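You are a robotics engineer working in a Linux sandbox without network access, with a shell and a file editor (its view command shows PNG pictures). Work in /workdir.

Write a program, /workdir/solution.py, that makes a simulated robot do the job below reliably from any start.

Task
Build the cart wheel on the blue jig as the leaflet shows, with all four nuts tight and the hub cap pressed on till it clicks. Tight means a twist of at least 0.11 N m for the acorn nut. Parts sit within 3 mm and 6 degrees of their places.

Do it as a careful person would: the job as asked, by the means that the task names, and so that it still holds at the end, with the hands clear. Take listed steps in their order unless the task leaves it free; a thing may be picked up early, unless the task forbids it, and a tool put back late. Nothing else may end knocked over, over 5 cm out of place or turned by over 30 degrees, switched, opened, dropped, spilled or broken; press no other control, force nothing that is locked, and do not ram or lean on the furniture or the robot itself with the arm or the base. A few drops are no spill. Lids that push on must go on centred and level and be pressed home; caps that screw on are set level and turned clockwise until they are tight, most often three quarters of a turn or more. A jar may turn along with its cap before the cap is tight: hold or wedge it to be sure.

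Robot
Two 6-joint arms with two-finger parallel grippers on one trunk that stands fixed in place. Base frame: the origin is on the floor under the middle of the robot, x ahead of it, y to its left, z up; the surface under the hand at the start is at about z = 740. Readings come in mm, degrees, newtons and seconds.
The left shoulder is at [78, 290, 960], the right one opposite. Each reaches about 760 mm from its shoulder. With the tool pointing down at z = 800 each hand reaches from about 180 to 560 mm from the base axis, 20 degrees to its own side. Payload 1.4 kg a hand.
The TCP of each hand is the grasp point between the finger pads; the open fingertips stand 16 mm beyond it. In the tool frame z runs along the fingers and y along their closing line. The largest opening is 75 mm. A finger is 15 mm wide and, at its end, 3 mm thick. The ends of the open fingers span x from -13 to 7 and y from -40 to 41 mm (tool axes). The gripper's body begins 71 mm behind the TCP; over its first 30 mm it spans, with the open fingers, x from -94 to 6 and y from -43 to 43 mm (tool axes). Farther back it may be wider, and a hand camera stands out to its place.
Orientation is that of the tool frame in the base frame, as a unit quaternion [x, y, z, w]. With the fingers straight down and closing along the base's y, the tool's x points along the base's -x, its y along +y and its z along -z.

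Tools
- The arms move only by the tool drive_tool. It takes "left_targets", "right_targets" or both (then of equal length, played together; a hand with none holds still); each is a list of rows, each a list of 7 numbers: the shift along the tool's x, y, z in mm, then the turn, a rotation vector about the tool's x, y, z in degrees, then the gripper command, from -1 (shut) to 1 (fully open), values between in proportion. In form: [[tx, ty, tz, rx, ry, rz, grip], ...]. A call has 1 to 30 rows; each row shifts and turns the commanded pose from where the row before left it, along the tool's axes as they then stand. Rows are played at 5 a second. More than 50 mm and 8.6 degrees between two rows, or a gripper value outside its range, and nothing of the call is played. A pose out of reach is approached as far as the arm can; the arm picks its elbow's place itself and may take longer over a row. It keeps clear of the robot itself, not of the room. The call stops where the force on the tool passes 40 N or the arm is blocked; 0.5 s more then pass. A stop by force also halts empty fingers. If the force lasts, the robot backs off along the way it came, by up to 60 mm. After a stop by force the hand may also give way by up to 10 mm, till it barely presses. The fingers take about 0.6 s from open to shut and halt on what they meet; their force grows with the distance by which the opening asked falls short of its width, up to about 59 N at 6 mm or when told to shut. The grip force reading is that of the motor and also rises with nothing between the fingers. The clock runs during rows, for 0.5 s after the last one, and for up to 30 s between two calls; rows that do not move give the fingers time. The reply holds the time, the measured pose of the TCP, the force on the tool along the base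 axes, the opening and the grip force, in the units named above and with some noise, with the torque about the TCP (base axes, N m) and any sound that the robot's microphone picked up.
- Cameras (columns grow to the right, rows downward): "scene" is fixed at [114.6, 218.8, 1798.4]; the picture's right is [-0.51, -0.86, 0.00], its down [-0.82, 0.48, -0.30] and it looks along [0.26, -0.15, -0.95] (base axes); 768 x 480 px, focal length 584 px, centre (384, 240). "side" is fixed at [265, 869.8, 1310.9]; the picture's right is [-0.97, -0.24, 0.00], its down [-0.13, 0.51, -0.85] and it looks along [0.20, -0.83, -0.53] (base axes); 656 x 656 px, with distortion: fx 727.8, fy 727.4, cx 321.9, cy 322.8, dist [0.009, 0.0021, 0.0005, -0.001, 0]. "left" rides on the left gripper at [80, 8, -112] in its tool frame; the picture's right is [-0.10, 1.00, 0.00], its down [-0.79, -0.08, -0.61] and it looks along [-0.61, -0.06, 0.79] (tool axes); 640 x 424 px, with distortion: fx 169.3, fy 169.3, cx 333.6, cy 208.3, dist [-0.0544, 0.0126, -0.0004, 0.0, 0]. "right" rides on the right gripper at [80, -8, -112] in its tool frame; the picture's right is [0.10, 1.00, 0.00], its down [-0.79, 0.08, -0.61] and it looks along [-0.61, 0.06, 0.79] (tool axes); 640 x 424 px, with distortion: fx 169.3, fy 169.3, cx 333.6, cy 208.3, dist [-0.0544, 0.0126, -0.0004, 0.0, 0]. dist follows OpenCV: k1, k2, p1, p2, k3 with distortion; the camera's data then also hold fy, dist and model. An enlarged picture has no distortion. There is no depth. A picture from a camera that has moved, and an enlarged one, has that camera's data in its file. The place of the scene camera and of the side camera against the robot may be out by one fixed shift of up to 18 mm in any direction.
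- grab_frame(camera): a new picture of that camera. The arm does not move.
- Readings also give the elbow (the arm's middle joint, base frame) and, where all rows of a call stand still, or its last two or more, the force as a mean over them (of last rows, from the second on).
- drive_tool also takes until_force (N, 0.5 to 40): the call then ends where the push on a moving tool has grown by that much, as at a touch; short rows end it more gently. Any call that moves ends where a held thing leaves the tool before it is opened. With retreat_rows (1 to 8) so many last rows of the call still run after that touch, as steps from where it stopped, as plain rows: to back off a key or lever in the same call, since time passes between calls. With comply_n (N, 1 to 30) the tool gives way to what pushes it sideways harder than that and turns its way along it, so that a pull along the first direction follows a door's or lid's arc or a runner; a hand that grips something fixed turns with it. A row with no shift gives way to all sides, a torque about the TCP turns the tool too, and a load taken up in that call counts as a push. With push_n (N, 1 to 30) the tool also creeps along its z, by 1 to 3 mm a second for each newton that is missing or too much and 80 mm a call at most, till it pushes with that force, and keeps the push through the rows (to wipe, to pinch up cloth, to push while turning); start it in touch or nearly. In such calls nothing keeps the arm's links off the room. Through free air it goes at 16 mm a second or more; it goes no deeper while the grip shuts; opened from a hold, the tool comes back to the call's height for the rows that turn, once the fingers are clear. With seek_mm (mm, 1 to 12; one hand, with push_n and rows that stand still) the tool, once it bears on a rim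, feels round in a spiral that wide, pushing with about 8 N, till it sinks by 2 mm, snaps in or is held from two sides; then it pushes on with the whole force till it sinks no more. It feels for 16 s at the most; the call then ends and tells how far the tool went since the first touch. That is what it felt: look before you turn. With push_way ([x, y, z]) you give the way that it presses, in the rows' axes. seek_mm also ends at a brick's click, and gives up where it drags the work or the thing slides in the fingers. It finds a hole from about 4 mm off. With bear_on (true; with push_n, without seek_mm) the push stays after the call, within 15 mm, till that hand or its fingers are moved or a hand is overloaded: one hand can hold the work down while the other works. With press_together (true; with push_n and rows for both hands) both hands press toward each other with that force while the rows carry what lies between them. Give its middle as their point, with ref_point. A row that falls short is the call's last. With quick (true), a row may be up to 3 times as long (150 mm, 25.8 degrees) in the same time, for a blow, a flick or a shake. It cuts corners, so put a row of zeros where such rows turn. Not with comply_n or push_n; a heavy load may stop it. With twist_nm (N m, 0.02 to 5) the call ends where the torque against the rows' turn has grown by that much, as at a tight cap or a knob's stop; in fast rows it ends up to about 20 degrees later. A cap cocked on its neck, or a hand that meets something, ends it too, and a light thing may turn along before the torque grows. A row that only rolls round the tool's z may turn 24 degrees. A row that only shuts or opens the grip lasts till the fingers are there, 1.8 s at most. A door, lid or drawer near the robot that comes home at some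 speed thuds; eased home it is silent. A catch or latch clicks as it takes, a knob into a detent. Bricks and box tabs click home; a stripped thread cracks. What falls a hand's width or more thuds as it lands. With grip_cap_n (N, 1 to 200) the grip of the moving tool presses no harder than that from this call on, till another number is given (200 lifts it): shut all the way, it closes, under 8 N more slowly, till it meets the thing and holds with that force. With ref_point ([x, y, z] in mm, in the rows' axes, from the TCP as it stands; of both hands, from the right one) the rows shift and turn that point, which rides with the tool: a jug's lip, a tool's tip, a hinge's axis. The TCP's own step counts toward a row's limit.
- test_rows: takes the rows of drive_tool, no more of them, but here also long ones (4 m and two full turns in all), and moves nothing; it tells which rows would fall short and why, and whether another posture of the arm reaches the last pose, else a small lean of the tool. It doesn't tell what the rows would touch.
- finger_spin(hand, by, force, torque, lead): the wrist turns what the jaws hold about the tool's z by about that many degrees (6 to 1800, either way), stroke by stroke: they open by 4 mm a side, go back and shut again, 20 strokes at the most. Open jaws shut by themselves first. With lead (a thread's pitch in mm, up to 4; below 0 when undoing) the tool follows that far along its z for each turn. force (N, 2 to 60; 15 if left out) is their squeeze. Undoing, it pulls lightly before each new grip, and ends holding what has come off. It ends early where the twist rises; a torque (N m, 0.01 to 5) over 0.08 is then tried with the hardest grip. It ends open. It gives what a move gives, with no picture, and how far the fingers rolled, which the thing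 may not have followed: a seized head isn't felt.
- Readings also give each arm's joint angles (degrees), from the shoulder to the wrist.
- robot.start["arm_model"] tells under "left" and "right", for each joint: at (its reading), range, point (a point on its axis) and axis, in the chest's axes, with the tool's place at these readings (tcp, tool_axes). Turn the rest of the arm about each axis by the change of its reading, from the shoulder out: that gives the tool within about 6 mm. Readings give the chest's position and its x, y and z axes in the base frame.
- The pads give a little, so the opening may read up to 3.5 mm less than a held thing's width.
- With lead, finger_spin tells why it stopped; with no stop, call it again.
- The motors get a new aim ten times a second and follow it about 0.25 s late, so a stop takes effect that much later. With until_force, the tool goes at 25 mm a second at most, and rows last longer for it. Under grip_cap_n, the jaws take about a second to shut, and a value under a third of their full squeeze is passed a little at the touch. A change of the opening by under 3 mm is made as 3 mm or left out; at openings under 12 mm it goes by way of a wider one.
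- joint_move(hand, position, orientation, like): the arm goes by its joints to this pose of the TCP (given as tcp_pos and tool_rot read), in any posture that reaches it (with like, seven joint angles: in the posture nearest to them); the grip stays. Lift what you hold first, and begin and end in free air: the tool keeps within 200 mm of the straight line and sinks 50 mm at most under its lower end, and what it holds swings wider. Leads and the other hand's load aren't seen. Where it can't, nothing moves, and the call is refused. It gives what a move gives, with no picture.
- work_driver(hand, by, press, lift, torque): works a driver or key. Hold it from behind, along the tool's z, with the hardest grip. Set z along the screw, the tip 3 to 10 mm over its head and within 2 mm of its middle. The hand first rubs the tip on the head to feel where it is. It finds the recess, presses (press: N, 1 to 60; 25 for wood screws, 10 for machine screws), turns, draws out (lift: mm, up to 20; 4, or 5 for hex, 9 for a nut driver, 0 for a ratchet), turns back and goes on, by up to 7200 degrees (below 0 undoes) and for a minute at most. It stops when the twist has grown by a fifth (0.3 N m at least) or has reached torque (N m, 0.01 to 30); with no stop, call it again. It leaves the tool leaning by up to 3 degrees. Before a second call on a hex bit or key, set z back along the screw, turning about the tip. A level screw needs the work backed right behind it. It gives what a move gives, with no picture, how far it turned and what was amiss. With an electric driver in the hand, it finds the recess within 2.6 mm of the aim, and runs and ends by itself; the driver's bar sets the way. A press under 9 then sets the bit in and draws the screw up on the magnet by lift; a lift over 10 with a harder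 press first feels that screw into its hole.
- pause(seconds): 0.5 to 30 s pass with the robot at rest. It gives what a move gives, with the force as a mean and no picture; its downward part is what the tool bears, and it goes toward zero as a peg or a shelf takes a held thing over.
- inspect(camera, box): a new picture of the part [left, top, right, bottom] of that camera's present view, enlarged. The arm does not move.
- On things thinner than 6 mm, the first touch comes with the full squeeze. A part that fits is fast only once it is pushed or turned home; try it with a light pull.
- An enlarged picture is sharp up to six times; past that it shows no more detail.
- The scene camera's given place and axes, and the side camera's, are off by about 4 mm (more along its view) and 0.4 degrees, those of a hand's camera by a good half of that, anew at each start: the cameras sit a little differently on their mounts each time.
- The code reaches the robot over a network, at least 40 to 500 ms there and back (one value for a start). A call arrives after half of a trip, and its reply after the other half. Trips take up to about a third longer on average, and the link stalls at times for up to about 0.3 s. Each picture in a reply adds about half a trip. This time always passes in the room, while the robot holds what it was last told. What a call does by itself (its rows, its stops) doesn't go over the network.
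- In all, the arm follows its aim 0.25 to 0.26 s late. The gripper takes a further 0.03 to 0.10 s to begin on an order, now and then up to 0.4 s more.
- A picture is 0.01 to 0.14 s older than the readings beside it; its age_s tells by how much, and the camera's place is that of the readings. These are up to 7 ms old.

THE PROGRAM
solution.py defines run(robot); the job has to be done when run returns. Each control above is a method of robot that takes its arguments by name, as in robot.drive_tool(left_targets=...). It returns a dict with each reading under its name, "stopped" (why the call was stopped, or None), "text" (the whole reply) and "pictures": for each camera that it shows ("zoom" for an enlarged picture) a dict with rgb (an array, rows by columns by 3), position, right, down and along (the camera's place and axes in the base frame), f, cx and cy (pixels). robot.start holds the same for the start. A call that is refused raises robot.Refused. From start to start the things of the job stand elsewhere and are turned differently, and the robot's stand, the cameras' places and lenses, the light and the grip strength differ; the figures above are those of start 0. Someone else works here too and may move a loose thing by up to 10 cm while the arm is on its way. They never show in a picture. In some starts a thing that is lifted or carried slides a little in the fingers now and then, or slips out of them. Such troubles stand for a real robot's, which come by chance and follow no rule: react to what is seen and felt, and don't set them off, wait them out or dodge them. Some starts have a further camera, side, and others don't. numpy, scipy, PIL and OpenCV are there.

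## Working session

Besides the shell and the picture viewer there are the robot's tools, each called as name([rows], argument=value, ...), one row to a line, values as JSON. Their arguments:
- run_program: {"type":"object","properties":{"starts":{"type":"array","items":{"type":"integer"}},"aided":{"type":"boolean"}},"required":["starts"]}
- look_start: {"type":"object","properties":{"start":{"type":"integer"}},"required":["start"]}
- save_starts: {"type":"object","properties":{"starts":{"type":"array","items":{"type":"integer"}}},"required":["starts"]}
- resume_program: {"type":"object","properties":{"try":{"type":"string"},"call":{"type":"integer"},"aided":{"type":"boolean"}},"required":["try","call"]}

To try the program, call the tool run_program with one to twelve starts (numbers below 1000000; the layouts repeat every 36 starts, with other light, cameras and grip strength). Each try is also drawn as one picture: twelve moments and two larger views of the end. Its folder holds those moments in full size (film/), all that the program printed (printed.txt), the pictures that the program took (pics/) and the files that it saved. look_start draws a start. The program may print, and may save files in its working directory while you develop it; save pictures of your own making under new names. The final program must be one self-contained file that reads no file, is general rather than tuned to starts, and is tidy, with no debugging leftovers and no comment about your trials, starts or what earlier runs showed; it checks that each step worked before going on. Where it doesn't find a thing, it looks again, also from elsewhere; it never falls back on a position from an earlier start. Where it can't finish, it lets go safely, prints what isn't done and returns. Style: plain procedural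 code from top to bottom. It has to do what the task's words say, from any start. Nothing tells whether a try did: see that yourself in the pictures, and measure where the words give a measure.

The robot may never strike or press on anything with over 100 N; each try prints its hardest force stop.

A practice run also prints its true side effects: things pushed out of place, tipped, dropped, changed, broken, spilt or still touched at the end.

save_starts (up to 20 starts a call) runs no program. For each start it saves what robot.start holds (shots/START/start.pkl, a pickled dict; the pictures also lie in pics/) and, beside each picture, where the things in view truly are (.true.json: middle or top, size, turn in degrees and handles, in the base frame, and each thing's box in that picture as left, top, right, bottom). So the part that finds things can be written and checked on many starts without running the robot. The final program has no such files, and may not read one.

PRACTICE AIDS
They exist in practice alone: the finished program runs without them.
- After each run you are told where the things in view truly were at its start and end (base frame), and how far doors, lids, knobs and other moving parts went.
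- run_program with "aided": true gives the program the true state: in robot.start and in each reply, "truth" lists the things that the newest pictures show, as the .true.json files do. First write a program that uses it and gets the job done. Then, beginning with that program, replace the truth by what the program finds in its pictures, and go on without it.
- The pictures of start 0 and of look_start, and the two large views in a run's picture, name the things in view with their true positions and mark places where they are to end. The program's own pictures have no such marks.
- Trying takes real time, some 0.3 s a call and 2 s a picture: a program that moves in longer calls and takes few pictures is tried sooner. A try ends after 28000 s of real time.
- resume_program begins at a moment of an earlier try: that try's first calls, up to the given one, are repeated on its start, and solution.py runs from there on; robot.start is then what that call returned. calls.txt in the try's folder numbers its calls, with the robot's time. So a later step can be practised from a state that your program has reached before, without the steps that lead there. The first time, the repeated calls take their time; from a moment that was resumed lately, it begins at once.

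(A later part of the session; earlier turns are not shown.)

run_program(starts=[2,4,9,10,11,13,14,16,17,18,19,0])

```text
start 2: the program ran to its end; ended at 1489 s after 909 calls; force stops 0; side effects: none; picture: runs/044_start2/film.png
truly, at the start (base frame, mm): 
truly, at the end (base frame, mm): red rim half middle [510.0, 24.0, 778.0], turned -90.0 degrees; white rim half middle [511.0, 25.0, 793.0], turned -90.0 degrees; ribbed cart tire middle [510.0, 25.0, 776.0], turned -92.0 degrees; flanged bearing middle [510.0, 25.0, 760.0], turned 170.0 degrees; flanged bearing middle [510.0, 25.0, 801.0], turned -54.0 degrees; brass spacer middle [510.0, 25.0, 780.0], turned -136.0 degrees; orange dust seal middle [364.0, -395.0, 744.0], turned -108.0 degrees; rim bolt middle [538.0, -3.0, 788.0], turned -90.0 degrees; yellow zinc washer middle [620.0, 184.0, 755.0], turned -71.0 degrees; rim bolt middle [481.0, -3.0, 788.0], turned -90.0 degrees; yellow zinc washer middle [482.0, -3.0, 789.0], turned -55.0 degrees; rim bolt middle [481.0, 53.0, 788.0], turned -90.0 degrees; yellow zinc washer middle [538.0, -3.0, 789.0], turned -115.0 degrees; rim bolt middle [538.0, 53.0, 788.0], turned -90.0 degrees; yellow zinc washer middle [537.0, 54.0, 789.0], turned -92.0 degrees; acorn nut middle [434.0, -344.0, 751.0], turned -5.0 degrees
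the washer has slipped out of the fingers
TROUBLE 13 Trouble('no washer was found')

start 4: the program ran to its end; ended at 1253 s after 940 calls; force stops 0; side effects: none; picture: runs/044_start4/film.png
truly, at the start (base frame, mm): red rim half middle [383.0, -230.0, 766.0], turned -94.0 degrees; white rim half middle [573.0, -222.0, 748.0], turned -99.0 degrees; ribbed cart tire middle [418.0, 259.0, 761.0], turned -92.0 degrees; flanged bearing middle [351.0, 417.0, 746.0], turned -76.0 degrees; flanged bearing middle [567.0, 429.0, 746.0], turned -24.0 degrees; brass spacer middle [489.0, 406.0, 754.0], turned -116.0 degrees; orange dust seal middle [414.0, -413.0, 744.0], turned -79.0 degrees; rim bolt middle [461.0, 122.0, 751.0], turned -112.0 degrees; yellow zinc washer middle [592.0, 236.0, 758.0], turned -73.0 degrees; rim bolt middle [317.0, 71.0, 751.0], turned -93.0 degrees; yellow zinc washer middle [605.0, 195.0, 758.0], turned -73.0 degrees; rim bolt middle [395.0, -74.0, 751.0], turned -93.0 degrees; yellow zinc washer middle [617.0, 155.0, 758.0], turned -73.0 degrees; rim bolt middle [384.0, -127.0, 751.0], turned -63.0 degrees; yellow zinc washer middle [630.0, 115.0, 758.0], turned -73.0 degrees; acorn nut middle [446.0, -344.0, 751.0], turned -15.0 degrees
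truly, at the end (base frame, mm): red rim half middle [510.0, 25.0, 778.0], turned -90.0 degrees; white rim half middle [511.0, 25.0, 793.0], turned -90.0 degrees; ribbed cart tire middle [510.0, 26.0, 776.0], turned -115.0 degrees; flanged bearing middle [510.0, 25.0, 760.0], turned -145.0 degrees; flanged bearing middle [510.0, 25.0, 801.0], turned -66.0 degrees; brass spacer middle [510.0, 25.0, 780.0], turned -165.0 degrees; orange dust seal middle [414.0, -413.0, 744.0], turned -79.0 degrees; rim bolt middle [481.0, 53.0, 788.0], turned -90.0 degrees; yellow zinc washer middle [538.0, -3.0, 789.0], turned -125.0 degrees; rim bolt middle [538.0, -3.0, 788.0], turned -90.0 degrees; yellow zinc washer middle [539.0, 53.0, 789.0], turned -28.0 degrees; rim bolt middle [481.0, -3.0, 788.0], turned -90.0 degrees; yellow zinc washer middle [629.0, 155.0, 754.0], turned -63.0 degrees; rim bolt middle [538.0, 53.0, 788.0], turned -30.0 degrees; yellow zinc washer middle [481.0, -3.0, 789.0], turned -34.0 degrees; acorn nut middle [446.0, -344.0, 751.0], turned -15.0 degrees
the washer has slipped out of the fingers
TROUBLE 13 Trouble('no washer was found')

start 9: the program ran to its end; ended at 2516 s after 1418 calls; force stops 0; side effects: none; picture: runs/044_start9/film.png
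truly, at the start (base frame, mm): red rim half middle [397.0, -161.0, 766.0], turned -93.0 degrees; white rim half middle [603.0, -168.0, 748.0], turned -90.0 degrees; ribbed cart tire middle [417.0, 271.0, 761.0], turned -92.0 degrees; flanged bearing middle [403.0, 486.0, 746.0], turned -84.0 degrees; flanged bearing middle [453.0, 429.0, 746.0], turned -29.0 degrees; brass spacer middle [586.0, 345.0, 754.0], turned -58.0 degrees; orange dust seal middle [431.0, -405.0, 744.0], turned -121.0 degrees; rim bolt middle [382.0, 98.0, 751.0], turned -106.0 degrees; yellow zinc washer middle [590.0, 194.0, 758.0], turned -71.0 degrees; rim bolt middle [358.0, 137.0, 751.0], turned -79.0 degrees; yellow zinc washer middle [603.0, 155.0, 758.0], turned -72.0 degrees; rim bolt middle [358.0, -15.0, 751.0], turned -106.0 degrees; yellow zinc washer middle [616.0, 115.0, 758.0], turned -72.0 degrees; rim bolt middle [340.0, 42.0, 751.0], turned -69.0 degrees; yellow zinc washer middle [630.0, 75.0, 758.0], turned -72.0 degrees; acorn nut middle [362.0, -292.0, 751.0], turned -7.0 degrees
truly, at the end (base frame, mm): red rim half middle [510.0, 25.0, 778.0], turned -90.0 degrees; white rim half middle [511.0, 25.0, 793.0], turned -89.0 degrees; ribbed cart tire middle [510.0, 25.0, 776.0], turned -105.0 degrees; flanged bearing middle [510.0, 25.0, 760.0], turned -155.0 degrees; flanged bearing middle [510.0, 25.0, 801.0], turned -75.0 degrees; brass spacer middle [510.0, 25.0, 780.0], turned -95.0 degrees; orange dust seal middle [510.0, 25.0, 811.0], turned -69.0 degrees; rim bolt middle [482.0, 53.0, 788.0], turned -98.0 degrees; yellow zinc washer middle [481.0, -3.0, 789.0], turned -111.0 degrees; rim bolt middle [538.0, 53.0, 788.0], turned -97.0 degrees; yellow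 zinc washer middle [481.0, 53.0, 789.0], turned -105.0 degrees; rim bolt middle [482.0, -3.0, 788.0], turned -98.0 degrees; yellow zinc washer middle [538.0, 53.0, 789.0], turned -82.0 degrees; rim bolt middle [538.0, -3.0, 788.0], turned -97.0 degrees; yellow zinc washer middle [538.0, -4.0, 789.0], turned -115.0 degrees; acorn nut middle [538.0, -3.0, 802.0], turned 85.0 degrees

start 10: the program ran to its end; ended at 1330 s after 781 calls; force stops 0; side effects: none; picture: runs/044_start10/film.png
truly, at the start (base frame, mm): red rim half middle [402.0, -172.0, 766.0], turned -86.0 degrees; white rim half middle [600.0, -162.0, 748.0], turned -55.0 degrees; ribbed cart tire middle [448.0, 277.0, 761.0], turned -95.0 degrees; flanged bearing middle [378.0, 459.0, 746.0], turned -62.0 degrees; flanged bearing middle [444.0, 441.0, 746.0], turned -6.0 degrees; brass spacer middle [542.0, 475.0, 754.0], turned -63.0 degrees; orange dust seal middle [355.0, -376.0, 744.0], turned -70.0 degrees; rim bolt middle [394.0, 76.0, 751.0], turned -72.0 degrees; yellow zinc washer middle [641.0, 250.0, 758.0], turned -74.0 degrees; rim bolt middle [472.0, 132.0, 751.0], turned -86.0 degrees; yellow zinc washer middle [653.0, 210.0, 758.0], turned -74.0 degrees; rim bolt middle [358.0, 17.0, 751.0], turned -91.0 degrees; yellow zinc washer middle [665.0, 169.0, 758.0], turned -74.0 degrees; rim bolt middle [402.0, 19.0, 751.0], turned -94.0 degrees; yellow zinc washer middle [676.0, 129.0, 758.0], turned -74.0 degrees; acorn nut middle [434.0, -337.0, 751.0], turned -34.0 degrees
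truly, at the end (base frame, mm): red rim half middle [510.0, 25.0, 778.0], turned -90.0 degrees; white rim half middle [541.0, -127.0, 775.0], turned 23.0 degrees; ribbed cart tire middle [510.0, 26.0, 776.0], turned -116.0 degrees; flanged bearing middle [510.0, 25.0, 760.0], turned -134.0 degrees; flanged bearing middle [510.0, 25.0, 801.0], turned -56.0 degrees; brass spacer middle [510.0, 26.0, 780.0], turned -111.0 degrees; orange dust seal middle [355.0, -376.0, 744.0], turned -70.0 degrees; rim bolt middle [538.0, 53.0, 788.0], turned -90.0 degrees; yellow zinc washer middle [642.0, 250.0, 758.0], turned -74.0 degrees; rim bolt middle [481.0, 53.0, 788.0], turned -90.0 degrees; yellow zinc washer middle [653.0, 210.0, 758.0], turned -74.0 degrees; rim bolt middle [538.0, -3.0, 788.0], turned -90.0 degrees; yellow zinc washer middle [665.0, 169.0, 758.0], turned -74.0 degrees; rim bolt middle [481.0, -3.0, 788.0], turned -89.0 degrees; yellow zinc washer middle [485.0, 503.0, 741.0], turned -63.0 degrees; acorn nut middle [434.0, -337.0, 751.0], turned -34.0 degrees
the white rim half has slipped out of the fingers
TROUBLE 9 Trouble('no white rim half was found')

start 11: the program ran to its end; ended at 1576 s after 1023 calls; force stops 0; side effects: none; picture: runs/044_start11/film.png
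truly, at the start (base frame, mm): red rim half middle [421.0, -223.0, 766.0], turned -83.0 degrees; white rim half middle [587.0, -217.0, 748.0], turned -88.0 degrees; ribbed cart tire middle [434.0, 262.0, 761.0], turned -98.0 degrees; flanged bearing middle [349.0, 421.0, 746.0], turned -87.0 degrees; flanged bearing middle [506.0, 444.0, 746.0], turned 19.0 degrees; brass spacer middle [617.0, 381.0, 754.0], turned -121.0 degrees; orange dust seal middle [405.0, -354.0, 744.0], turned -106.0 degrees; rim bolt middle [318.0, -24.0, 751.0], turned -95.0 degrees; yellow zinc washer middle [627.0, 215.0, 758.0], turned -94.0 degrees; rim bolt middle [414.0, 20.0, 751.0], turned -57.0 degrees; yellow zinc washer middle [624.0, 173.0, 758.0], turned -94.0 degrees; rim bolt middle [397.0, -106.0, 751.0], turned -51.0 degrees; yellow zinc washer middle [621.0, 131.0, 758.0], turned -94.0 degrees; rim bolt middle [371.0, -20.0, 751.0], turned -81.0 degrees; yellow zinc washer middle [618.0, 89.0, 758.0], turned -94.0 degrees; acorn nut middle [456.0, -345.0, 751.0], turned -21.0 degrees
truly, at the end (base frame, mm): red rim half middle [510.0, 25.0, 778.0], turned -90.0 degrees; white rim half middle [510.0, 25.0, 793.0], turned -89.0 degrees; ribbed cart tire middle [509.0, 25.0, 776.0], turned -104.0 degrees; flanged bearing middle [510.0, 25.0, 760.0], turned -158.0 degrees; flanged bearing middle [510.0, 25.0, 801.0], turned -32.0 degrees; brass spacer middle [510.0, 25.0, 780.0], turned -159.0 degrees; orange dust seal middle [405.0, -354.0, 744.0], turned -106.0 degrees; rim bolt middle [538.0, -3.0, 788.0], turned -90.0 degrees; yellow zinc washer middle [638.0, 214.0, 755.0], turned -106.0 degrees; rim bolt middle [482.0, 53.0, 788.0], turned -90.0 degrees; yellow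 zinc washer middle [636.0, 165.0, 754.0], turned 149.0 degrees; rim bolt middle [481.0, -4.0, 788.0], turned -30.0 degrees; yellow zinc washer middle [538.0, 53.0, 789.0], turned -130.0 degrees; rim bolt middle [538.0, 53.0, 788.0], turned -90.0 degrees; yellow zinc washer middle [538.0, -3.0, 789.0], turned -112.0 degrees; acorn nut middle [456.0, -345.0, 751.0], turned -21.0 degrees
the washer has slipped out of the fingers
TROUBLE 12 Abort()

start 13: the program ran to its end; ended at 2564 s after 1495 calls; force stops 0; side effects: none; picture: runs/044_start13/film.png
truly, at the start (base frame, mm): red rim half middle [406.0, -217.0, 766.0], turned -90.0 degrees; white rim half middle [589.0, -148.0, 748.0], turned -69.0 degrees; ribbed cart tire middle [456.0, 272.0, 761.0], turned -81.0 degrees; flanged bearing middle [376.0, 445.0, 746.0], turned -65.0 degrees; flanged bearing middle [452.0, 458.0, 746.0], turned -5.0 degrees; brass spacer middle [515.0, 428.0, 754.0], turned -62.0 degrees; orange dust seal middle [342.0, -324.0, 744.0], turned -92.0 degrees; rim bolt middle [338.0, 89.0, 751.0], turned -121.0 degrees; yellow zinc washer middle [629.0, 195.0, 758.0], turned -81.0 degrees; rim bolt middle [374.0, 124.0, 751.0], turned -89.0 degrees; yellow zinc washer middle [636.0, 154.0, 758.0], turned -81.0 degrees; rim bolt middle [373.0, -34.0, 751.0], turned -82.0 degrees; yellow zinc washer middle [642.0, 112.0, 758.0], turned -81.0 degrees; rim bolt middle [399.0, 19.0, 751.0], turned -59.0 degrees; yellow zinc washer middle [649.0, 71.0, 758.0], turned -81.0 degrees; acorn nut middle [462.0, -313.0, 751.0], turned -14.0 degrees
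truly, at the end (base frame, mm): red rim half middle [510.0, 25.0, 778.0], turned -91.0 degrees; white rim half middle [511.0, 25.0, 793.0], turned 0.0 degrees; ribbed cart tire middle [511.0, 25.0, 776.0], turned -94.0 degrees; flanged bearing middle [510.0, 25.0, 760.0], turned -136.0 degrees; flanged bearing middle [510.0, 25.0, 801.0], turned -56.0 degrees; brass spacer middle [510.0, 25.0, 780.0], turned -106.0 degrees; orange dust seal middle [510.0, 25.0, 811.0], turned -46.0 degrees; rim bolt middle [538.0, -3.0, 788.0], turned -157.0 degrees; yellow zinc washer middle [482.0, -3.0, 789.0], turned 177.0 degrees; rim bolt middle [482.0, -3.0, 788.0], turned -98.0 degrees; yellow zinc washer middle [482.0, 54.0, 789.0], turned -98.0 degrees; rim bolt middle [538.0, 53.0, 788.0], turned -86.0 degrees; yellow zinc washer middle [538.0, 53.0, 789.0], turned -87.0 degrees; rim bolt middle [482.0, 53.0, 788.0], turned -38.0 degrees; yellow zinc washer middle [538.0, -4.0, 789.0], turned -124.0 degrees; acorn nut middle [482.0, -3.0, 802.0], turned 87.0 degrees

start 14: the program ran to its end; ended at 1216 s after 871 calls; force stops 0; side effects: none; picture: runs/044_start14/film.png
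truly, at the start (base frame, mm): 
truly, at the end (base frame, mm): red rim half middle [510.0, 75.0, 778.0], turned -90.0 degrees; white rim half middle [510.0, 75.0, 793.0], turned -90.0 degrees; ribbed cart tire middle [510.0, 76.0, 776.0], turned -108.0 degrees; flanged bearing middle [510.0, 75.0, 760.0], turned -163.0 degrees; flanged bearing middle [510.0, 75.0, 801.0], turned -56.0 degrees; brass spacer middle [510.0, 75.0, 780.0], turned -146.0 degrees; orange dust seal middle [336.0, -275.0, 744.0], turned -70.0 degrees; rim bolt middle [481.0, 47.0, 788.0], turned -90.0 degrees; yellow zinc washer middle [539.0, 104.0, 789.0], turned -53.0 degrees; rim bolt middle [482.0, 103.0, 788.0], turned -90.0 degrees; yellow zinc washer middle [624.0, 345.0, 754.0], turned -99.0 degrees; rim bolt middle [539.0, 104.0, 788.0], turned -90.0 degrees; yellow zinc washer middle [617.0, 305.0, 754.0], turned -82.0 degrees; rim bolt middle [539.0, 47.0, 788.0], turned -90.0 degrees; yellow zinc washer middle [539.0, 46.0, 789.0], turned -76.0 degrees; acorn nut middle [422.0, -226.0, 751.0], turned 30.0 degrees
TROUBLE 12 Trouble('no washer was found')

start 16: the program ran to its end; ended at 1357 s after 1038 calls; force stops 1, the hardest at 57 N; side effects: none; picture: runs/044_start16/film.png
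truly, at the start (base frame, mm): red rim half middle [408.0, -216.0, 766.0], turned -108.0 degrees; white rim half middle [620.0, -119.0, 748.0], turned -106.0 degrees; ribbed cart tire middle [449.0, 262.0, 761.0], turned -94.0 degrees; flanged bearing middle [332.0, 450.0, 746.0], turned -99.0 degrees; flanged bearing middle [438.0, 472.0, 746.0], turned -13.0 degrees; brass spacer middle [494.0, 415.0, 754.0], turned -50.0 degrees; orange dust seal middle [347.0, -388.0, 744.0], turned -75.0 degrees; rim bolt middle [393.0, 16.0, 751.0], turned -54.0 degrees; yellow zinc washer middle [702.0, 174.0, 758.0], turned -98.0 degrees; rim bolt middle [414.0, -19.0, 751.0], turned -68.0 degrees; yellow zinc washer middle [695.0, 132.0, 758.0], turned -98.0 degrees; rim bolt middle [404.0, 79.0, 751.0], turned -79.0 degrees; yellow zinc washer middle [689.0, 91.0, 758.0], turned -98.0 degrees; rim bolt middle [380.0, -74.0, 751.0], turned -94.0 degrees; yellow zinc washer middle [683.0, 49.0, 758.0], turned -98.0 degrees; acorn nut middle [550.0, -276.0, 751.0], turned -37.0 degrees
truly, at the end (base frame, mm): red rim half middle [510.0, 25.0, 778.0], turned -89.0 degrees; white rim half middle [510.0, 24.0, 793.0], turned -89.0 degrees; ribbed cart tire middle [510.0, 25.0, 776.0], turned -114.0 degrees; flanged bearing middle [510.0, 25.0, 760.0], turned -178.0 degrees; flanged bearing middle [510.0, 25.0, 801.0], turned -78.0 degrees; brass spacer middle [510.0, 25.0, 780.0], turned -100.0 degrees; orange dust seal middle [347.0, -388.0, 744.0], turned -75.0 degrees; rim bolt middle [538.0, 54.0, 788.0], turned -30.0 degrees; yellow zinc washer middle [481.0, -4.0, 789.0], turned 174.0 degrees; rim bolt middle [481.0, 53.0, 788.0], turned -90.0 degrees; yellow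 zinc washer middle [708.0, 131.0, 754.0], turned -144.0 degrees; rim bolt middle [481.0, -3.0, 788.0], turned -90.0 degrees; yellow zinc washer middle [538.0, -3.0, 789.0], turned -105.0 degrees; rim bolt middle [538.0, -3.0, 788.0], turned -90.0 degrees; yellow zinc washer middle [537.0, 53.0, 789.0], turned -65.0 degrees; acorn nut middle [550.0, -276.0, 751.0], turned -37.0 degrees
the tyre has slipped out of the fingers
dropped on purpose
TROUBLE 13 Trouble('no washer was found')

start 17: the program ran to its end; ended at 2274 s after 1575 calls; force stops 0; side effects: none; picture: runs/044_start17/film.png
truly, at the start (base frame, mm): red rim half middle [403.0, -188.0, 766.0], turned -86.0 degrees; white rim half middle [610.0, -152.0, 748.0], turned -87.0 degrees; ribbed cart tire middle [427.0, 274.0, 761.0], turned -96.0 degrees; flanged bearing middle [344.0, 435.0, 746.0], turned -85.0 degrees; flanged bearing middle [500.0, 475.0, 746.0], turned -29.0 degrees; brass spacer middle [594.0, 329.0, 754.0], turned -77.0 degrees; orange dust seal middle [429.0, -313.0, 744.0], turned -64.0 degrees; rim bolt middle [334.0, 88.0, 751.0], turned -92.0 degrees; yellow zinc washer middle [594.0, 273.0, 758.0], turned -96.0 degrees; rim bolt middle [399.0, -6.0, 751.0], turned -79.0 degrees; yellow zinc washer middle [590.0, 232.0, 758.0], turned -96.0 degrees; rim bolt middle [410.0, -47.0, 751.0], turned -118.0 degrees; yellow zinc washer middle [585.0, 190.0, 758.0], turned -96.0 degrees; rim bolt middle [323.0, 23.0, 751.0], turned -117.0 degrees; yellow zinc washer middle [581.0, 148.0, 758.0], turned -96.0 degrees; acorn nut middle [374.0, -302.0, 751.0], turned 1.0 degrees
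truly, at the end (base frame, mm): red rim half middle [510.0, 25.0, 778.0], turned -91.0 degrees; white rim half middle [511.0, 25.0, 793.0], turned -89.0 degrees; ribbed cart tire middle [510.0, 25.0, 776.0], turned -121.0 degrees; flanged bearing middle [510.0, 25.0, 760.0], turned -162.0 degrees; flanged bearing middle [510.0, 25.0, 801.0], turned -91.0 degrees; brass spacer middle [510.0, 25.0, 780.0], turned -120.0 degrees; orange dust seal middle [510.0, 25.0, 811.0], turned -31.0 degrees; rim bolt middle [538.0, 53.0, 788.0], turned -97.0 degrees; yellow zinc washer middle [482.0, 53.0, 789.0], turned -124.0 degrees; rim bolt middle [482.0, -3.0, 788.0], turned -98.0 degrees; yellow zinc washer middle [481.0, -3.0, 789.0], turned -69.0 degrees; rim bolt middle [482.0, 53.0, 788.0], turned -98.0 degrees; yellow zinc washer middle [538.0, 53.0, 789.0], turned -149.0 degrees; rim bolt middle [538.0, -3.0, 788.0], turned -157.0 degrees; yellow zinc washer middle [538.0, -4.0, 789.0], turned -108.0 degrees; acorn nut middle [538.0, -3.0, 802.0], turned 83.0 degrees
the washer has slipped out of the fingers
dropped on purpose
the washer has slipped out of the fingers

start 18: the program ran to its end; ended at 885 s after 685 calls; force stops 0; side effects: none; picture: runs/044_start18/film.png
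truly, at the start (base frame, mm): red rim half middle [387.0, -181.0, 766.0], turned -85.0 degrees; white rim half middle [560.0, -208.0, 748.0], turned -92.0 degrees; ribbed cart tire middle [439.0, 262.0, 761.0], turned -80.0 degrees; flanged bearing middle [382.0, 445.0, 746.0], turned -64.0 degrees; flanged bearing middle [469.0, 426.0, 746.0], turned 23.0 degrees; brass spacer middle [559.0, 432.0, 754.0], turned -91.0 degrees; orange dust seal middle [382.0, -387.0, 744.0], turned -111.0 degrees; rim bolt middle [395.0, 41.0, 751.0], turned -115.0 degrees; yellow zinc washer middle [604.0, 291.0, 758.0], turned -77.0 degrees; rim bolt middle [325.0, 30.0, 751.0], turned -70.0 degrees; yellow zinc washer middle [614.0, 250.0, 758.0], turned -77.0 degrees; rim bolt middle [328.0, -41.0, 751.0], turned -71.0 degrees; yellow zinc washer middle [623.0, 209.0, 758.0], turned -77.0 degrees; rim bolt middle [357.0, -79.0, 751.0], turned -74.0 degrees; yellow zinc washer middle [633.0, 168.0, 758.0], turned -77.0 degrees; acorn nut middle [525.0, -364.0, 751.0], turned 6.0 degrees
truly, at the end (base frame, mm): red rim half middle [510.0, 26.0, 778.0], turned -89.0 degrees; white rim half middle [511.0, 26.0, 793.0], turned -90.0 degrees; ribbed cart tire middle [511.0, 26.0, 776.0], turned -87.0 degrees; flanged bearing middle [510.0, 25.0, 760.0], turned -129.0 degrees; flanged bearing middle [510.0, 25.0, 801.0], turned -26.0 degrees; brass spacer middle [510.0, 25.0, 780.0], turned -138.0 degrees; orange dust seal middle [382.0, -387.0, 744.0], turned -111.0 degrees; rim bolt middle [482.0, 54.0, 788.0], turned -90.0 degrees; yellow zinc washer middle [539.0, -2.0, 789.0], turned -103.0 degrees; rim bolt middle [539.0, -3.0, 788.0], turned -90.0 degrees; yellow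 zinc washer middle [632.0, 245.0, 749.0], turned -109.0 degrees; rim bolt middle [539.0, 53.0, 788.0], turned -90.0 degrees; yellow zinc washer middle [641.0, 205.0, 749.0], turned -82.0 degrees; rim bolt middle [482.0, -3.0, 788.0], turned -91.0 degrees; yellow zinc washer middle [539.0, 54.0, 789.0], turned -87.0 degrees; acorn nut middle [525.0, -364.0, 751.0], turned 6.0 degrees
TROUBLE 12 Trouble('the washer does not get onto its seat')

start 19: the program ran to its end; ended at 2308 s after 1607 calls; force stops 0; side effects: none; picture: runs/044_start19/film.png
truly, at the start (base frame, mm): 
truly, at the end (base frame, mm): red rim half middle [510.0, 76.0, 778.0], turned -90.0 degrees; white rim half middle [509.0, 75.0, 793.0], turned -90.0 degrees; ribbed cart tire middle [509.0, 76.0, 776.0], turned -110.0 degrees; flanged bearing middle [510.0, 75.0, 760.0], turned -150.0 degrees; flanged bearing middle [510.0, 75.0, 801.0], turned -61.0 degrees; brass spacer middle [509.0, 75.0, 780.0], turned -90.0 degrees; orange dust seal middle [510.0, 76.0, 811.0], turned -34.0 degrees; rim bolt middle [482.0, 103.0, 788.0], turned -98.0 degrees; yellow zinc washer middle [481.0, 47.0, 789.0], turned -180.0 degrees; rim bolt middle [538.0, 103.0, 788.0], turned -97.0 degrees; yellow zinc washer middle [481.0, 103.0, 789.0], turned -130.0 degrees; rim bolt middle [538.0, 47.0, 788.0], turned -97.0 degrees; yellow zinc washer middle [538.0, 104.0, 789.0], turned 178.0 degrees; rim bolt middle [482.0, 47.0, 788.0], turned -38.0 degrees; yellow zinc washer middle [538.0, 47.0, 789.0], turned -93.0 degrees; acorn nut middle [538.0, 47.0, 802.0], turned 1.0 degrees

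start 0: the program ran to its end; ended at 1297 s after 986 calls; force stops 0; side effects: none; picture: runs/044_start0/film.png
truly, at the start (base frame, mm): 
truly, at the end (base frame, mm): red rim half middle [510.0, 25.0, 778.0], turned -90.0 degrees; white rim half middle [511.0, 26.0, 793.0], turned 0.0 degrees; ribbed cart tire middle [511.0, 26.0, 776.0], turned -90.0 degrees; flanged bearing middle [510.0, 25.0, 760.0], turned -162.0 degrees; flanged bearing middle [510.0, 25.0, 801.0], turned -76.0 degrees; brass spacer middle [510.0, 25.0, 780.0], turned -134.0 degrees; orange dust seal middle [336.0, -370.0, 744.0], turned -118.0 degrees; rim bolt middle [539.0, -3.0, 788.0], turned -90.0 degrees; yellow zinc washer middle [643.0, 287.0, 749.0], turned -69.0 degrees; rim bolt middle [482.0, -3.0, 788.0], turned -90.0 degrees; yellow zinc washer middle [539.0, 53.0, 789.0], turned -104.0 degrees; rim bolt middle [482.0, 53.0, 788.0], turned -30.0 degrees; yellow zinc washer middle [636.0, 200.0, 755.0], turned -90.0 degrees; rim bolt middle [539.0, 53.0, 788.0], turned -90.0 degrees; yellow zinc washer middle [539.0, -4.0, 789.0], turned -108.0 degrees; acorn nut middle [410.0, -317.0, 751.0], turned -2.0 degrees
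the washer has slipped out of the fingers
TROUBLE 12 Abort()
```

```bash
cd /workdir; ls; wc -l src/*; ls runs | tail -30; cat st; cat lg; cat build.sh
```

```text
__pycache__
build.sh
dev
lg
pics
runs
sheet.py
shots
solution.py
src
st
start0
v
   46 src/dbg.py
   94 src/p1_geom.py
  290 src/p2_arm.py
  257 src/p3_vision.py
  147 src/p4_shapes.py
  169 src/p5_setup.py
  231 src/p6_survey.py
  301 src/p7_pick.py
  557 src/p8_place.py
 2092 total
040_start2
041_start8
042_start10
042_start11
042_start12
042_start13
042_start14
042_start15
042_start16
042_start17
042_start2
042_start4
042_start5
042_start9
043_start12
043_start13
043_start2
043_start5
044_start0
044_start10
044_start11
044_start13
044_start14
044_start16
044_start17
044_start18
044_start19
044_start2
044_start4
044_start9
#!/bin/bash
# st UPTO [run/state] : builds the stepwise program; prints the call to resume from
cd /workdir; (echo "UPTO=$1; FROM='$2'"; cat dev/steps.py) > /tmp/e.py; ./build.sh /tmp/e.py
[ -n "$2" ] && python -c "import pickle;print('call',pickle.load(open('runs/$2.pkl','rb'))[2])"; true
#!/bin/bash
# lg [run] : log of the newest (or given) run, squeezed
r=${1:-$(ls -t /workdir/runs | head -1)}; cat /workdir/runs/$r/log.txt | sed 's/  */ /g; s/\[ /[/g; s/ \]/]/g; s/np.float64//g; s/np.int64//g' | cut -c1-${W:-260}; tail -n 6 /workdir/runs/$r/printed.txt
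#!/bin/bash
# build.sh [experiment.py]
cd /workdir; cat src/p[0-9]*.py src/dbg.py "$@" > solution.py; python -m py_compile solution.py
```

```bash
cd /workdir; cat src/p7_pick.py
```

```text
# ---------------------------------------------------------------- taking a part

# width between the pads, distance of their middle from the axis, height of the fingers' lowest corner, squeeze
Grip = namedtuple('Grip', 'width aside height squeeze')
GRIPS = {
    'bolt': Grip(8, 0, 8.5, 200),
    'lower bearing': Grip(28, 0, 5.2, 200),
    'spacer': Grip(18.6, 0, 14, 200),
    'red rim half': Grip(33, 0, 37, 200),
    'upper bearing': Grip(33, 0, 6, 200),
    'tyre': Grip(41.5, 83, 20, 200),
    'white rim half': Grip(9.8, 58.6, 4.7, 200),
    'washer': Grip(19, 0, 1.1, 20),
    'nut': Grip(14.1, 0, 5, 200),
    'seal': Grip(32, 0, 2.8, 40),
    'cap': Grip(40.6, 0, 13, 30),
}
# The white half is pinched aslant, so that the outer finger bears on both its flange and the foot of its wall.
SLANTS = {'white rim half': 34}
WEIGHTS = {'tyre': 3.5, 'red rim half': 1.8, 'white rim half': 1.4}
YAWS = np.arange(-100, 101, 5)


def grasp_at(kind, place, yaw, tilt, side, above=0, spare=0):
    """The hand's pose at that height over its hold on a part, with the fingers open by spare more than its width."""
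    _, aside, height, _ = GRIPS[kind]
    slant = SLANTS.get(kind, 0)
    corner = [-1.5 if kind == 'washer' else -3, side * (aside + above * np.tan(slant * RAD)),
              height + above + spare / 2 * np.sin(slant * RAD)]
    return pose(rz(yaw) @ rx(-side * slant) @ pointing(0, tilt), place[:3, 3] + rz(yaw) @ corner) @ shift(*-CORNER)


def merit(hand, target, opening, things):
    """How well a hand pose suits: 0 at best, under -10 where it cannot be used."""
    q = joints_for(hand, target)
    room = min((q - LOWEST).min(), (HIGHEST - q).min())
    if room < 1:
        return -99.0
    points = apply(target, hand_points(hand, opening))
    high = points[:, 2] > points[:, 2].min() + 22
    tips, body = clearance(points[~high], things), clearance(points[high], things)
    across = -(SIDE[hand] * (points[:, 1] - world['jig']['pose'][1, 3])).min()
    camera = (target @ arms[hand]['mount'])[:3, 3]
    trunk = max(camera[0] - 195, camera[2] - 920, abs(camera[1]) - 380)
    return (1.2 * min(room - 9, 0) + 0.1 * min(room - 25, 0) + 0.2 * min(q[2] - 55, 0)
            + 0.5 * min(tips - 5, 0) + 8 * min(tips - 0.5, 0) + min(body - 12, 0) + 0.15 * min(110 - across, 0)
            + 2 * min(trunk, 0) - 0.03 * abs(q[4] - 90) - 0.01 * abs(q[5]))


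def covered(hand, target, thing, things):
    """The share of a thing that the others hide from the hand's camera."""
    points = apply(thing['pose'], np.vstack([corners(4, KINDS[thing['kind']].outer, z) for z in (2, 12)]))
    eye, unseen = (target @ arms[hand]['mount'])[:3, 3], np.zeros(len(points), bool)
    for other in things:
        if norm(other['pose'][:3, 3] - points[0]) < 160:
            back = inv(other['pose'])
            unseen |= hidden(apply(back, points), apply(back, eye), other['shape'], 1)
    return unseen.mean()


def best_swing(merits):
    """Worth, first yaw and last yaw of the best clockwise swing by a whole number of a nut's flats."""
    return max((merits[first:first + n + 1].min() + n / 4, YAWS[first + n], YAWS[first])
               for n in (12, 24) for first in range(len(YAWS) - n))


def grasp_yaws(thing):
    """The yaws at which a part can be gripped: a nut by its flats, a washer along the rail that it lies on."""
    kind, at = thing['kind'], thing['pose'][:3, 3]
    if kind == 'nut':
        return wrap(yaw_of(thing['pose']) + 30, 60) + np.arange(-60, 61, 60)
    if kind == 'washer' and world['rail'] is not None and by_rail(at, 25) and at[2] < TABLE + RIDGE + 5:
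        return yaw_of(world['rail']) + np.arange(-12, 13, 4)
    return YAWS


def best_grasp(thing, things, like=None):
    """Worth, hand, yaw, tilt and side of the grasp that suits best both where the part lies and at its seat."""
    kind, place = thing['kind'], thing['pose']
    seat = shift(z=SEATS[kind].release) @ thing['seat']
    width, aside, symmetry = GRIPS[kind].width, GRIPS[kind].aside, KINDS[kind].symmetry
    around = [other for other in things if other is not thing]
    yaws = grasp_yaws(thing)
    middle = yaws.mean()
    ways = list(itertools.product(SIDE, range(0 if kind in SLANTS else 12, 55, 6), (1, -1) if aside else (0,)))
    if like:
        yaws = yaws[abs(yaws - like[1]) <= max(15, abs(yaws - like[1]).min())]
        ways = [way for way in ways if way[0] == like[0] and abs(way[1] - like[2]) < 7 and way[2] == like[3]]
    best = (-np.inf,)
    for hand, tilt, side in ways:
        grasps = [grasp_at(kind, place, yaw, tilt, side, 0, 14) for yaw in yaws]
        here = np.array([merit(hand, grasp, width + 14, around) for grasp in grasps])
        if here.max() + 6 * (kind == 'nut') < best[0]:
            continue
        here -= [8 * covered(hand, grasp, thing, around) if worth > -45 else 0 for grasp, worth in zip(grasps, here)]
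        there = np.array([merit(hand, grasp_at(kind, seat, yaw, tilt, side, 0, 10), width + 10, assembly()) for yaw in YAWS])
        for yaw, score in zip(yaws, here):
            fitting = abs(wrap(YAWS - yaw_of(seat) - yaw + yaw_of(place), symmetry or 5)) < 2.6
            score += there[fitting].max() if kind != 'nut' else best_swing(there)[0]
            score -= 0.05 * tilt + 0.25 * abs(yaw - middle) * (kind == 'washer' and len(yaws) < len(YAWS))
            best = max(best, (score, hand, yaw, tilt, side))
    dbg('grasp', kind, best)  #D
    return best


def choose_grasp(thing, like=None):
    worth, *grasp = best_grasp(thing, everything(), like)
    if worth < -45:
        raise Trouble(f"no hand can take the {thing['kind']}")
    return grasp


def assembly():
    """The jig and the parts on it that can still be seen."""
    inside = ('lower bearing', 'spacer') if any(thing['kind'] == 'upper bearing' for thing in world['built']) else ()
    return [world['jig'], *(thing for thing in world['built'] if thing['kind'] not in inside)]


def find_again(hand, thing, reach, rise, turn=None):
    """Measures a loose part against the hand. What it stands on is known, which corrects the hand's height."""
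    kind = KINDS[thing['kind']]
    view = look(hand, apply(thing['pose'], (0, 0, kind.face * 0.6)), 2.4 * kind.outer + 2 * reach + 22)
    trial = dict(thing)
    if not view or locate([view], trial, reach, [t for t in everything() if t is not thing], turn, rise) < 0.45:
        dbg('find_again failed', trial.get('match'))  #D
        return False
    dbg('find_again', thing['kind'], trial['match'], trial['count'], untwist(inv(thing['pose']) @ trial['pose']))  #D
    thing['pose'] = stood(trial, [thing['pose'][2, 3]] + [TABLE, TABLE + RIDGE] * (thing['kind'] == 'washer'))
    arms[hand]['patch'] = shift(z=thing['pose'][2, 3] - trial['pose'][2, 3]) @ arms[hand]['patch']
    return True


def play_in_hand(thing, size=1.0):
    """The ways in which a held part can lie otherwise than thought: along the pads, and turned about its axis."""
    kind, back = thing['kind'], thing['pose'][:3, :3].T
    loose = 1.5 if GRIPS[kind].aside else 0.15
    ways = block_diag(back * [1.5, loose, 1.5], back * [2 * loose, 3, 2 * loose])
    return size * np.c_[ways, [0, 0, 0, 0, 0, 4 if KINDS[kind].symmetry else 0]]


def measure_held(views, part, screens=()):
    """Measures a held part: where it was, and failing that farther round and turned between the pads."""
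    start, place = part['pose'], place_of(part, views)
    axes = (place @ inv(start))[:3, [0, 2]].T
    pivot = shift(*CORNER * [0, 0, 0.7])
    turns = [(0, tilt, 0) for tilt in (0, 4, -4, 8, -8, 14, -14, 22, -22)]
    if GRIPS[part['kind']].aside:
        spins = (0, 3, -3, 6, -6) if KINDS[part['kind']].symmetry else (0,)
        turns = list(itertools.product(np.arange(-6, 7, 2), (0, 3, -3), spins))
    best, match = start, 0.37
    for reach, turns in ((2.4, [(0, 0, 0)]), (9, turns)):
        shifts, trials = grid(*((way, reach, reach / (6 if reach < 3 else 13)) for way in axes)), []
        for roll, tilt, spin in turns:
            part['pose'] = pivot @ pose(rx(roll) @ ry(tilt)) @ inv(pivot) @ start @ pose(rz(spin))
            step_by, score = best_shift(views, [part], shifts, screens)
            trials.append((score - norm((roll, tilt, spin)) / 400, start @ inv(place) @ step_by @ place_of(part, views)))
        part['pose'] = max(trials, key=lambda trial: trial[0])[1]
        fit(views, [part], [(part, play_in_hand(part))], screens, reaches=(6, 4, 3, 2, 2))
        if part['match'] > match + 0.08:
            best, match = part['pose'], part['match']
        if match > 0.75:
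            break
    part.update(pose=best, match=match)
    return best is not start


def measure_built(views, part, screens):
    """Measures a part that has been set in, and rests anywhere on the way to its seat."""
    kind, start = part['kind'], part['pose']
    reach = SEATS[kind].entry / 2 + 2
    shifts = grid(((1, 0, 0), 0.8, 0.8), ((0, 1, 0), 0.8, 0.8), ((0, 0, 1), reach, 0.6)) + [0, 0, reach - 2]
    part['pose'] = part['seat'] @ pose(rz(yaw_of(start) - yaw_of(part['seat'])))
    part['pose'] = best_shift(views, [part], shifts, screens)[0] @ part['pose']
    fit(views, [part], [(part, [1, 1, 1.5, 2, 2, 4 if KINDS[kind].symmetry else 0])], screens, reaches=(6, 4, 3, 2, 2))
    if part['match'] < 0.4:
        part['pose'] = start
    return part['match'] > 0.4


def close_on(hand, kind, target):
    """Shuts the fingers. Where they stand aslant, the hand sinks meanwhile, so that the lower one stays low."""
    width, _, _, squeeze = GRIPS[kind]
    if kind in SLANTS:
        path = line_to(hand, hand_pose(hand), shift(z=-3) @ target, 2)
        follow(hand, path, np.linspace(arms[hand]['opening'], width + 4, len(path)), free=False)
    set_fingers(hand, 0, 5, grip_cap_n=squeeze)


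def land_astride(hand, thing, way):
    """Sets the fingertips down on what a flat part lies on, on both sides of its middle; False if that fails."""
    for beyond in (4, 5, 6, 6, 6):
        target = grasp_at(thing['kind'], thing['pose'], *way)
        corner = apply(target, CORNER)
        start = shift(*-3 * shoulder_way(hand, corner)[0]) @ target
        if miss_of(hand, start, CORNER)[2] > 1.5:
            move(hand, start, pace=3, free=False)
        settle(hand, start, CORNER, (1, 1, 1.5, 2, 2, 3))
        sink(hand, corner, beyond - miss_of(hand, target, CORNER)[2])
        if not find_again(hand, thing, 3, 3):
            return False
        miss = miss_of(hand, grasp_at(thing['kind'], thing['pose'], *way), CORNER)[:3] @ rz(way[0])
        dbg('   landed', miss)  #D
        if abs(miss[0]) < 2.2 and abs(miss[1]) < 2.5 and miss[2] > -0.8:
            return True
    return False


def holds(hand, kind):
    return -4.5 < arms[hand]['width'] - GRIPS[kind].width < 3


def hold(hand, part, grip):
    forget(part)
    part.update(hand=hand, holder=hand, pose=grip)
    arms[hand]['held'] = part


def take(part):
    """Picks a loose part up; False if it is not where it was seen, or the fingers have missed it."""
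    kind = part['kind']
    width, aside, height, _ = GRIPS[kind]
    hand, *way = choose_grasp(part)
    arm, top, flat = arms[hand], max(tube[5] for tube in part['shape']['tubes']), kind == 'washer'
    spare, doubt = (8, 20) if flat else (16, 15)
    travel(hand, grasp_at(kind, part['pose'], *way, top - height + 35), min(width + 30, 75))
    if not find_again(hand, part, doubt, doubt + 1, 8 if KINDS[kind].outer > 50 else None):
        return False
    _, *way = choose_grasp(part, (hand, *way))
    for above, reach, allowed in ((top - height + 8, 5, 2.5), (4, 2.5, 1.2)):
        target = grasp_at(kind, part['pose'], *way, above, spare)
        move(hand, target, pace=10, opening=width + spare)
        settle(hand, target, CORNER, (allowed, allowed, 2, 2, 2, 2), 3)
        if not find_again(hand, part, reach, reach, 5):
            return False
    if not flat:
        settle(hand, grasp_at(kind, part['pose'], *way, 0, spare), CORNER, (1.2, 1.2, 0.7, 1.5, 1.5, 1.5))
    elif not land_astride(hand, part, way):
        return False
    target, before = grasp_at(kind, part['pose'], *way), hand_pose(hand)
    dbg('at grasp', miss_of(hand, target, CORNER))  #D
    close_on(hand, kind, target)
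    dbg('closed', arm['width'], miss_of(hand, target, CORNER), arm['force'])  #D
    if not holds(hand, kind) or norm(miss_of(hand, before, CORNER)[:3]) > 8:
        relax(hand, width + spare)
        move(hand, grasp_at(kind, part['pose'], *way, top - height + 20), pace=8)
        return False
    grip = inv(target if aside else before) @ part['pose']
    grip[1, 3] = (inv(target) @ part['pose'])[1, 3]
    part['home'] = inv(arm['patch']) @ part['pose']
    hold(hand, part, grip)
    move(hand, shift(z=25) @ hand_pose(hand), pace=8)
    view = look(hand, place_of(part)[:3, 3], 2.4 * KINDS[kind].outer + 30)
    if view:
        measure_held([view], part)
    dbg('in hand', arm['width'], part['match'], part['count'], untwist(inv(grip) @ part['pose']), arm['force'])  #D
    return True


def open_hand(part):
    """Opens the fingers and draws the hand up, along the fingers where they stand aslant."""
    hand, place = part['holder'], place_of(part)
    away = unit((hand_pose(hand)[:3, 3] - place[:3, 3]) * [1, 1, 0]) * np.tan(SLANTS.get(part['kind'], 0) * RAD)
    part['grip'] = part['pose']
    with suppress(Slip):
        relax(hand, GRIPS[part['kind']].width + 12)
    part.update(holder=None, pose=place)
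    arms[hand]['held'] = None
    move(hand, shift(*35 * away[:2], 35) @ hand_pose(hand), pace=8)


def put_back(part):
    """Sets a held part down where it was taken."""
    hand, home = part['holder'], part['home']
    with suppress(Slip):
        travel(hand, over(part, home, 20))
        move(hand, over(part, home, 3), pace=5)
        sink(hand, home[:3, 3], offset(part, home)[2] + 1.5)
    open_hand(part)


def bare_table(hand):
    """Places in the hand's easy reach round which its camera shows nothing but the table."""
    travel(hand, within_reach(hand, (380, 300 * SIDE[hand], TABLE + 225), 0, 5), 75)
    ground, tone, open_ground = table_map(picture_of(hand, [90, 0, 550, 305]), everything())
    bare = (open_ground > 0) & (colour_share(tone, 'wood') > 0.5)
    room = cv2.distanceTransform(bare.astype('u1'), cv2.DIST_L2, 3) * CELL
    spots = ground[::8, ::8][room[::8, ::8] > 24] * [1, 1, 0] + [0, 0, TABLE]
    return [spot for spot in spots if 320 < spot[0] < 520 and 140 < spot[1] * SIDE[hand] < 530]


def free_place(part, spots):
    """The pose, on one of the spots, in which a held part is best laid down."""
    hand, things = part['holder'], everything()

    def worth(place):
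        room = min(norm(place[:2, 3] - thing['pose'][:2, 3]) - (KINDS[thing['kind']].outer if thing['kind'] in KINDS else 130)
                   for thing in things)
        return merit(hand, over(part, place, 0), 33, things) + min(room - 40, 0)
    return max((facing(part, shift(*spot), heading(hand, spot)) for spot in spots), key=worth, default=part['home'])
```

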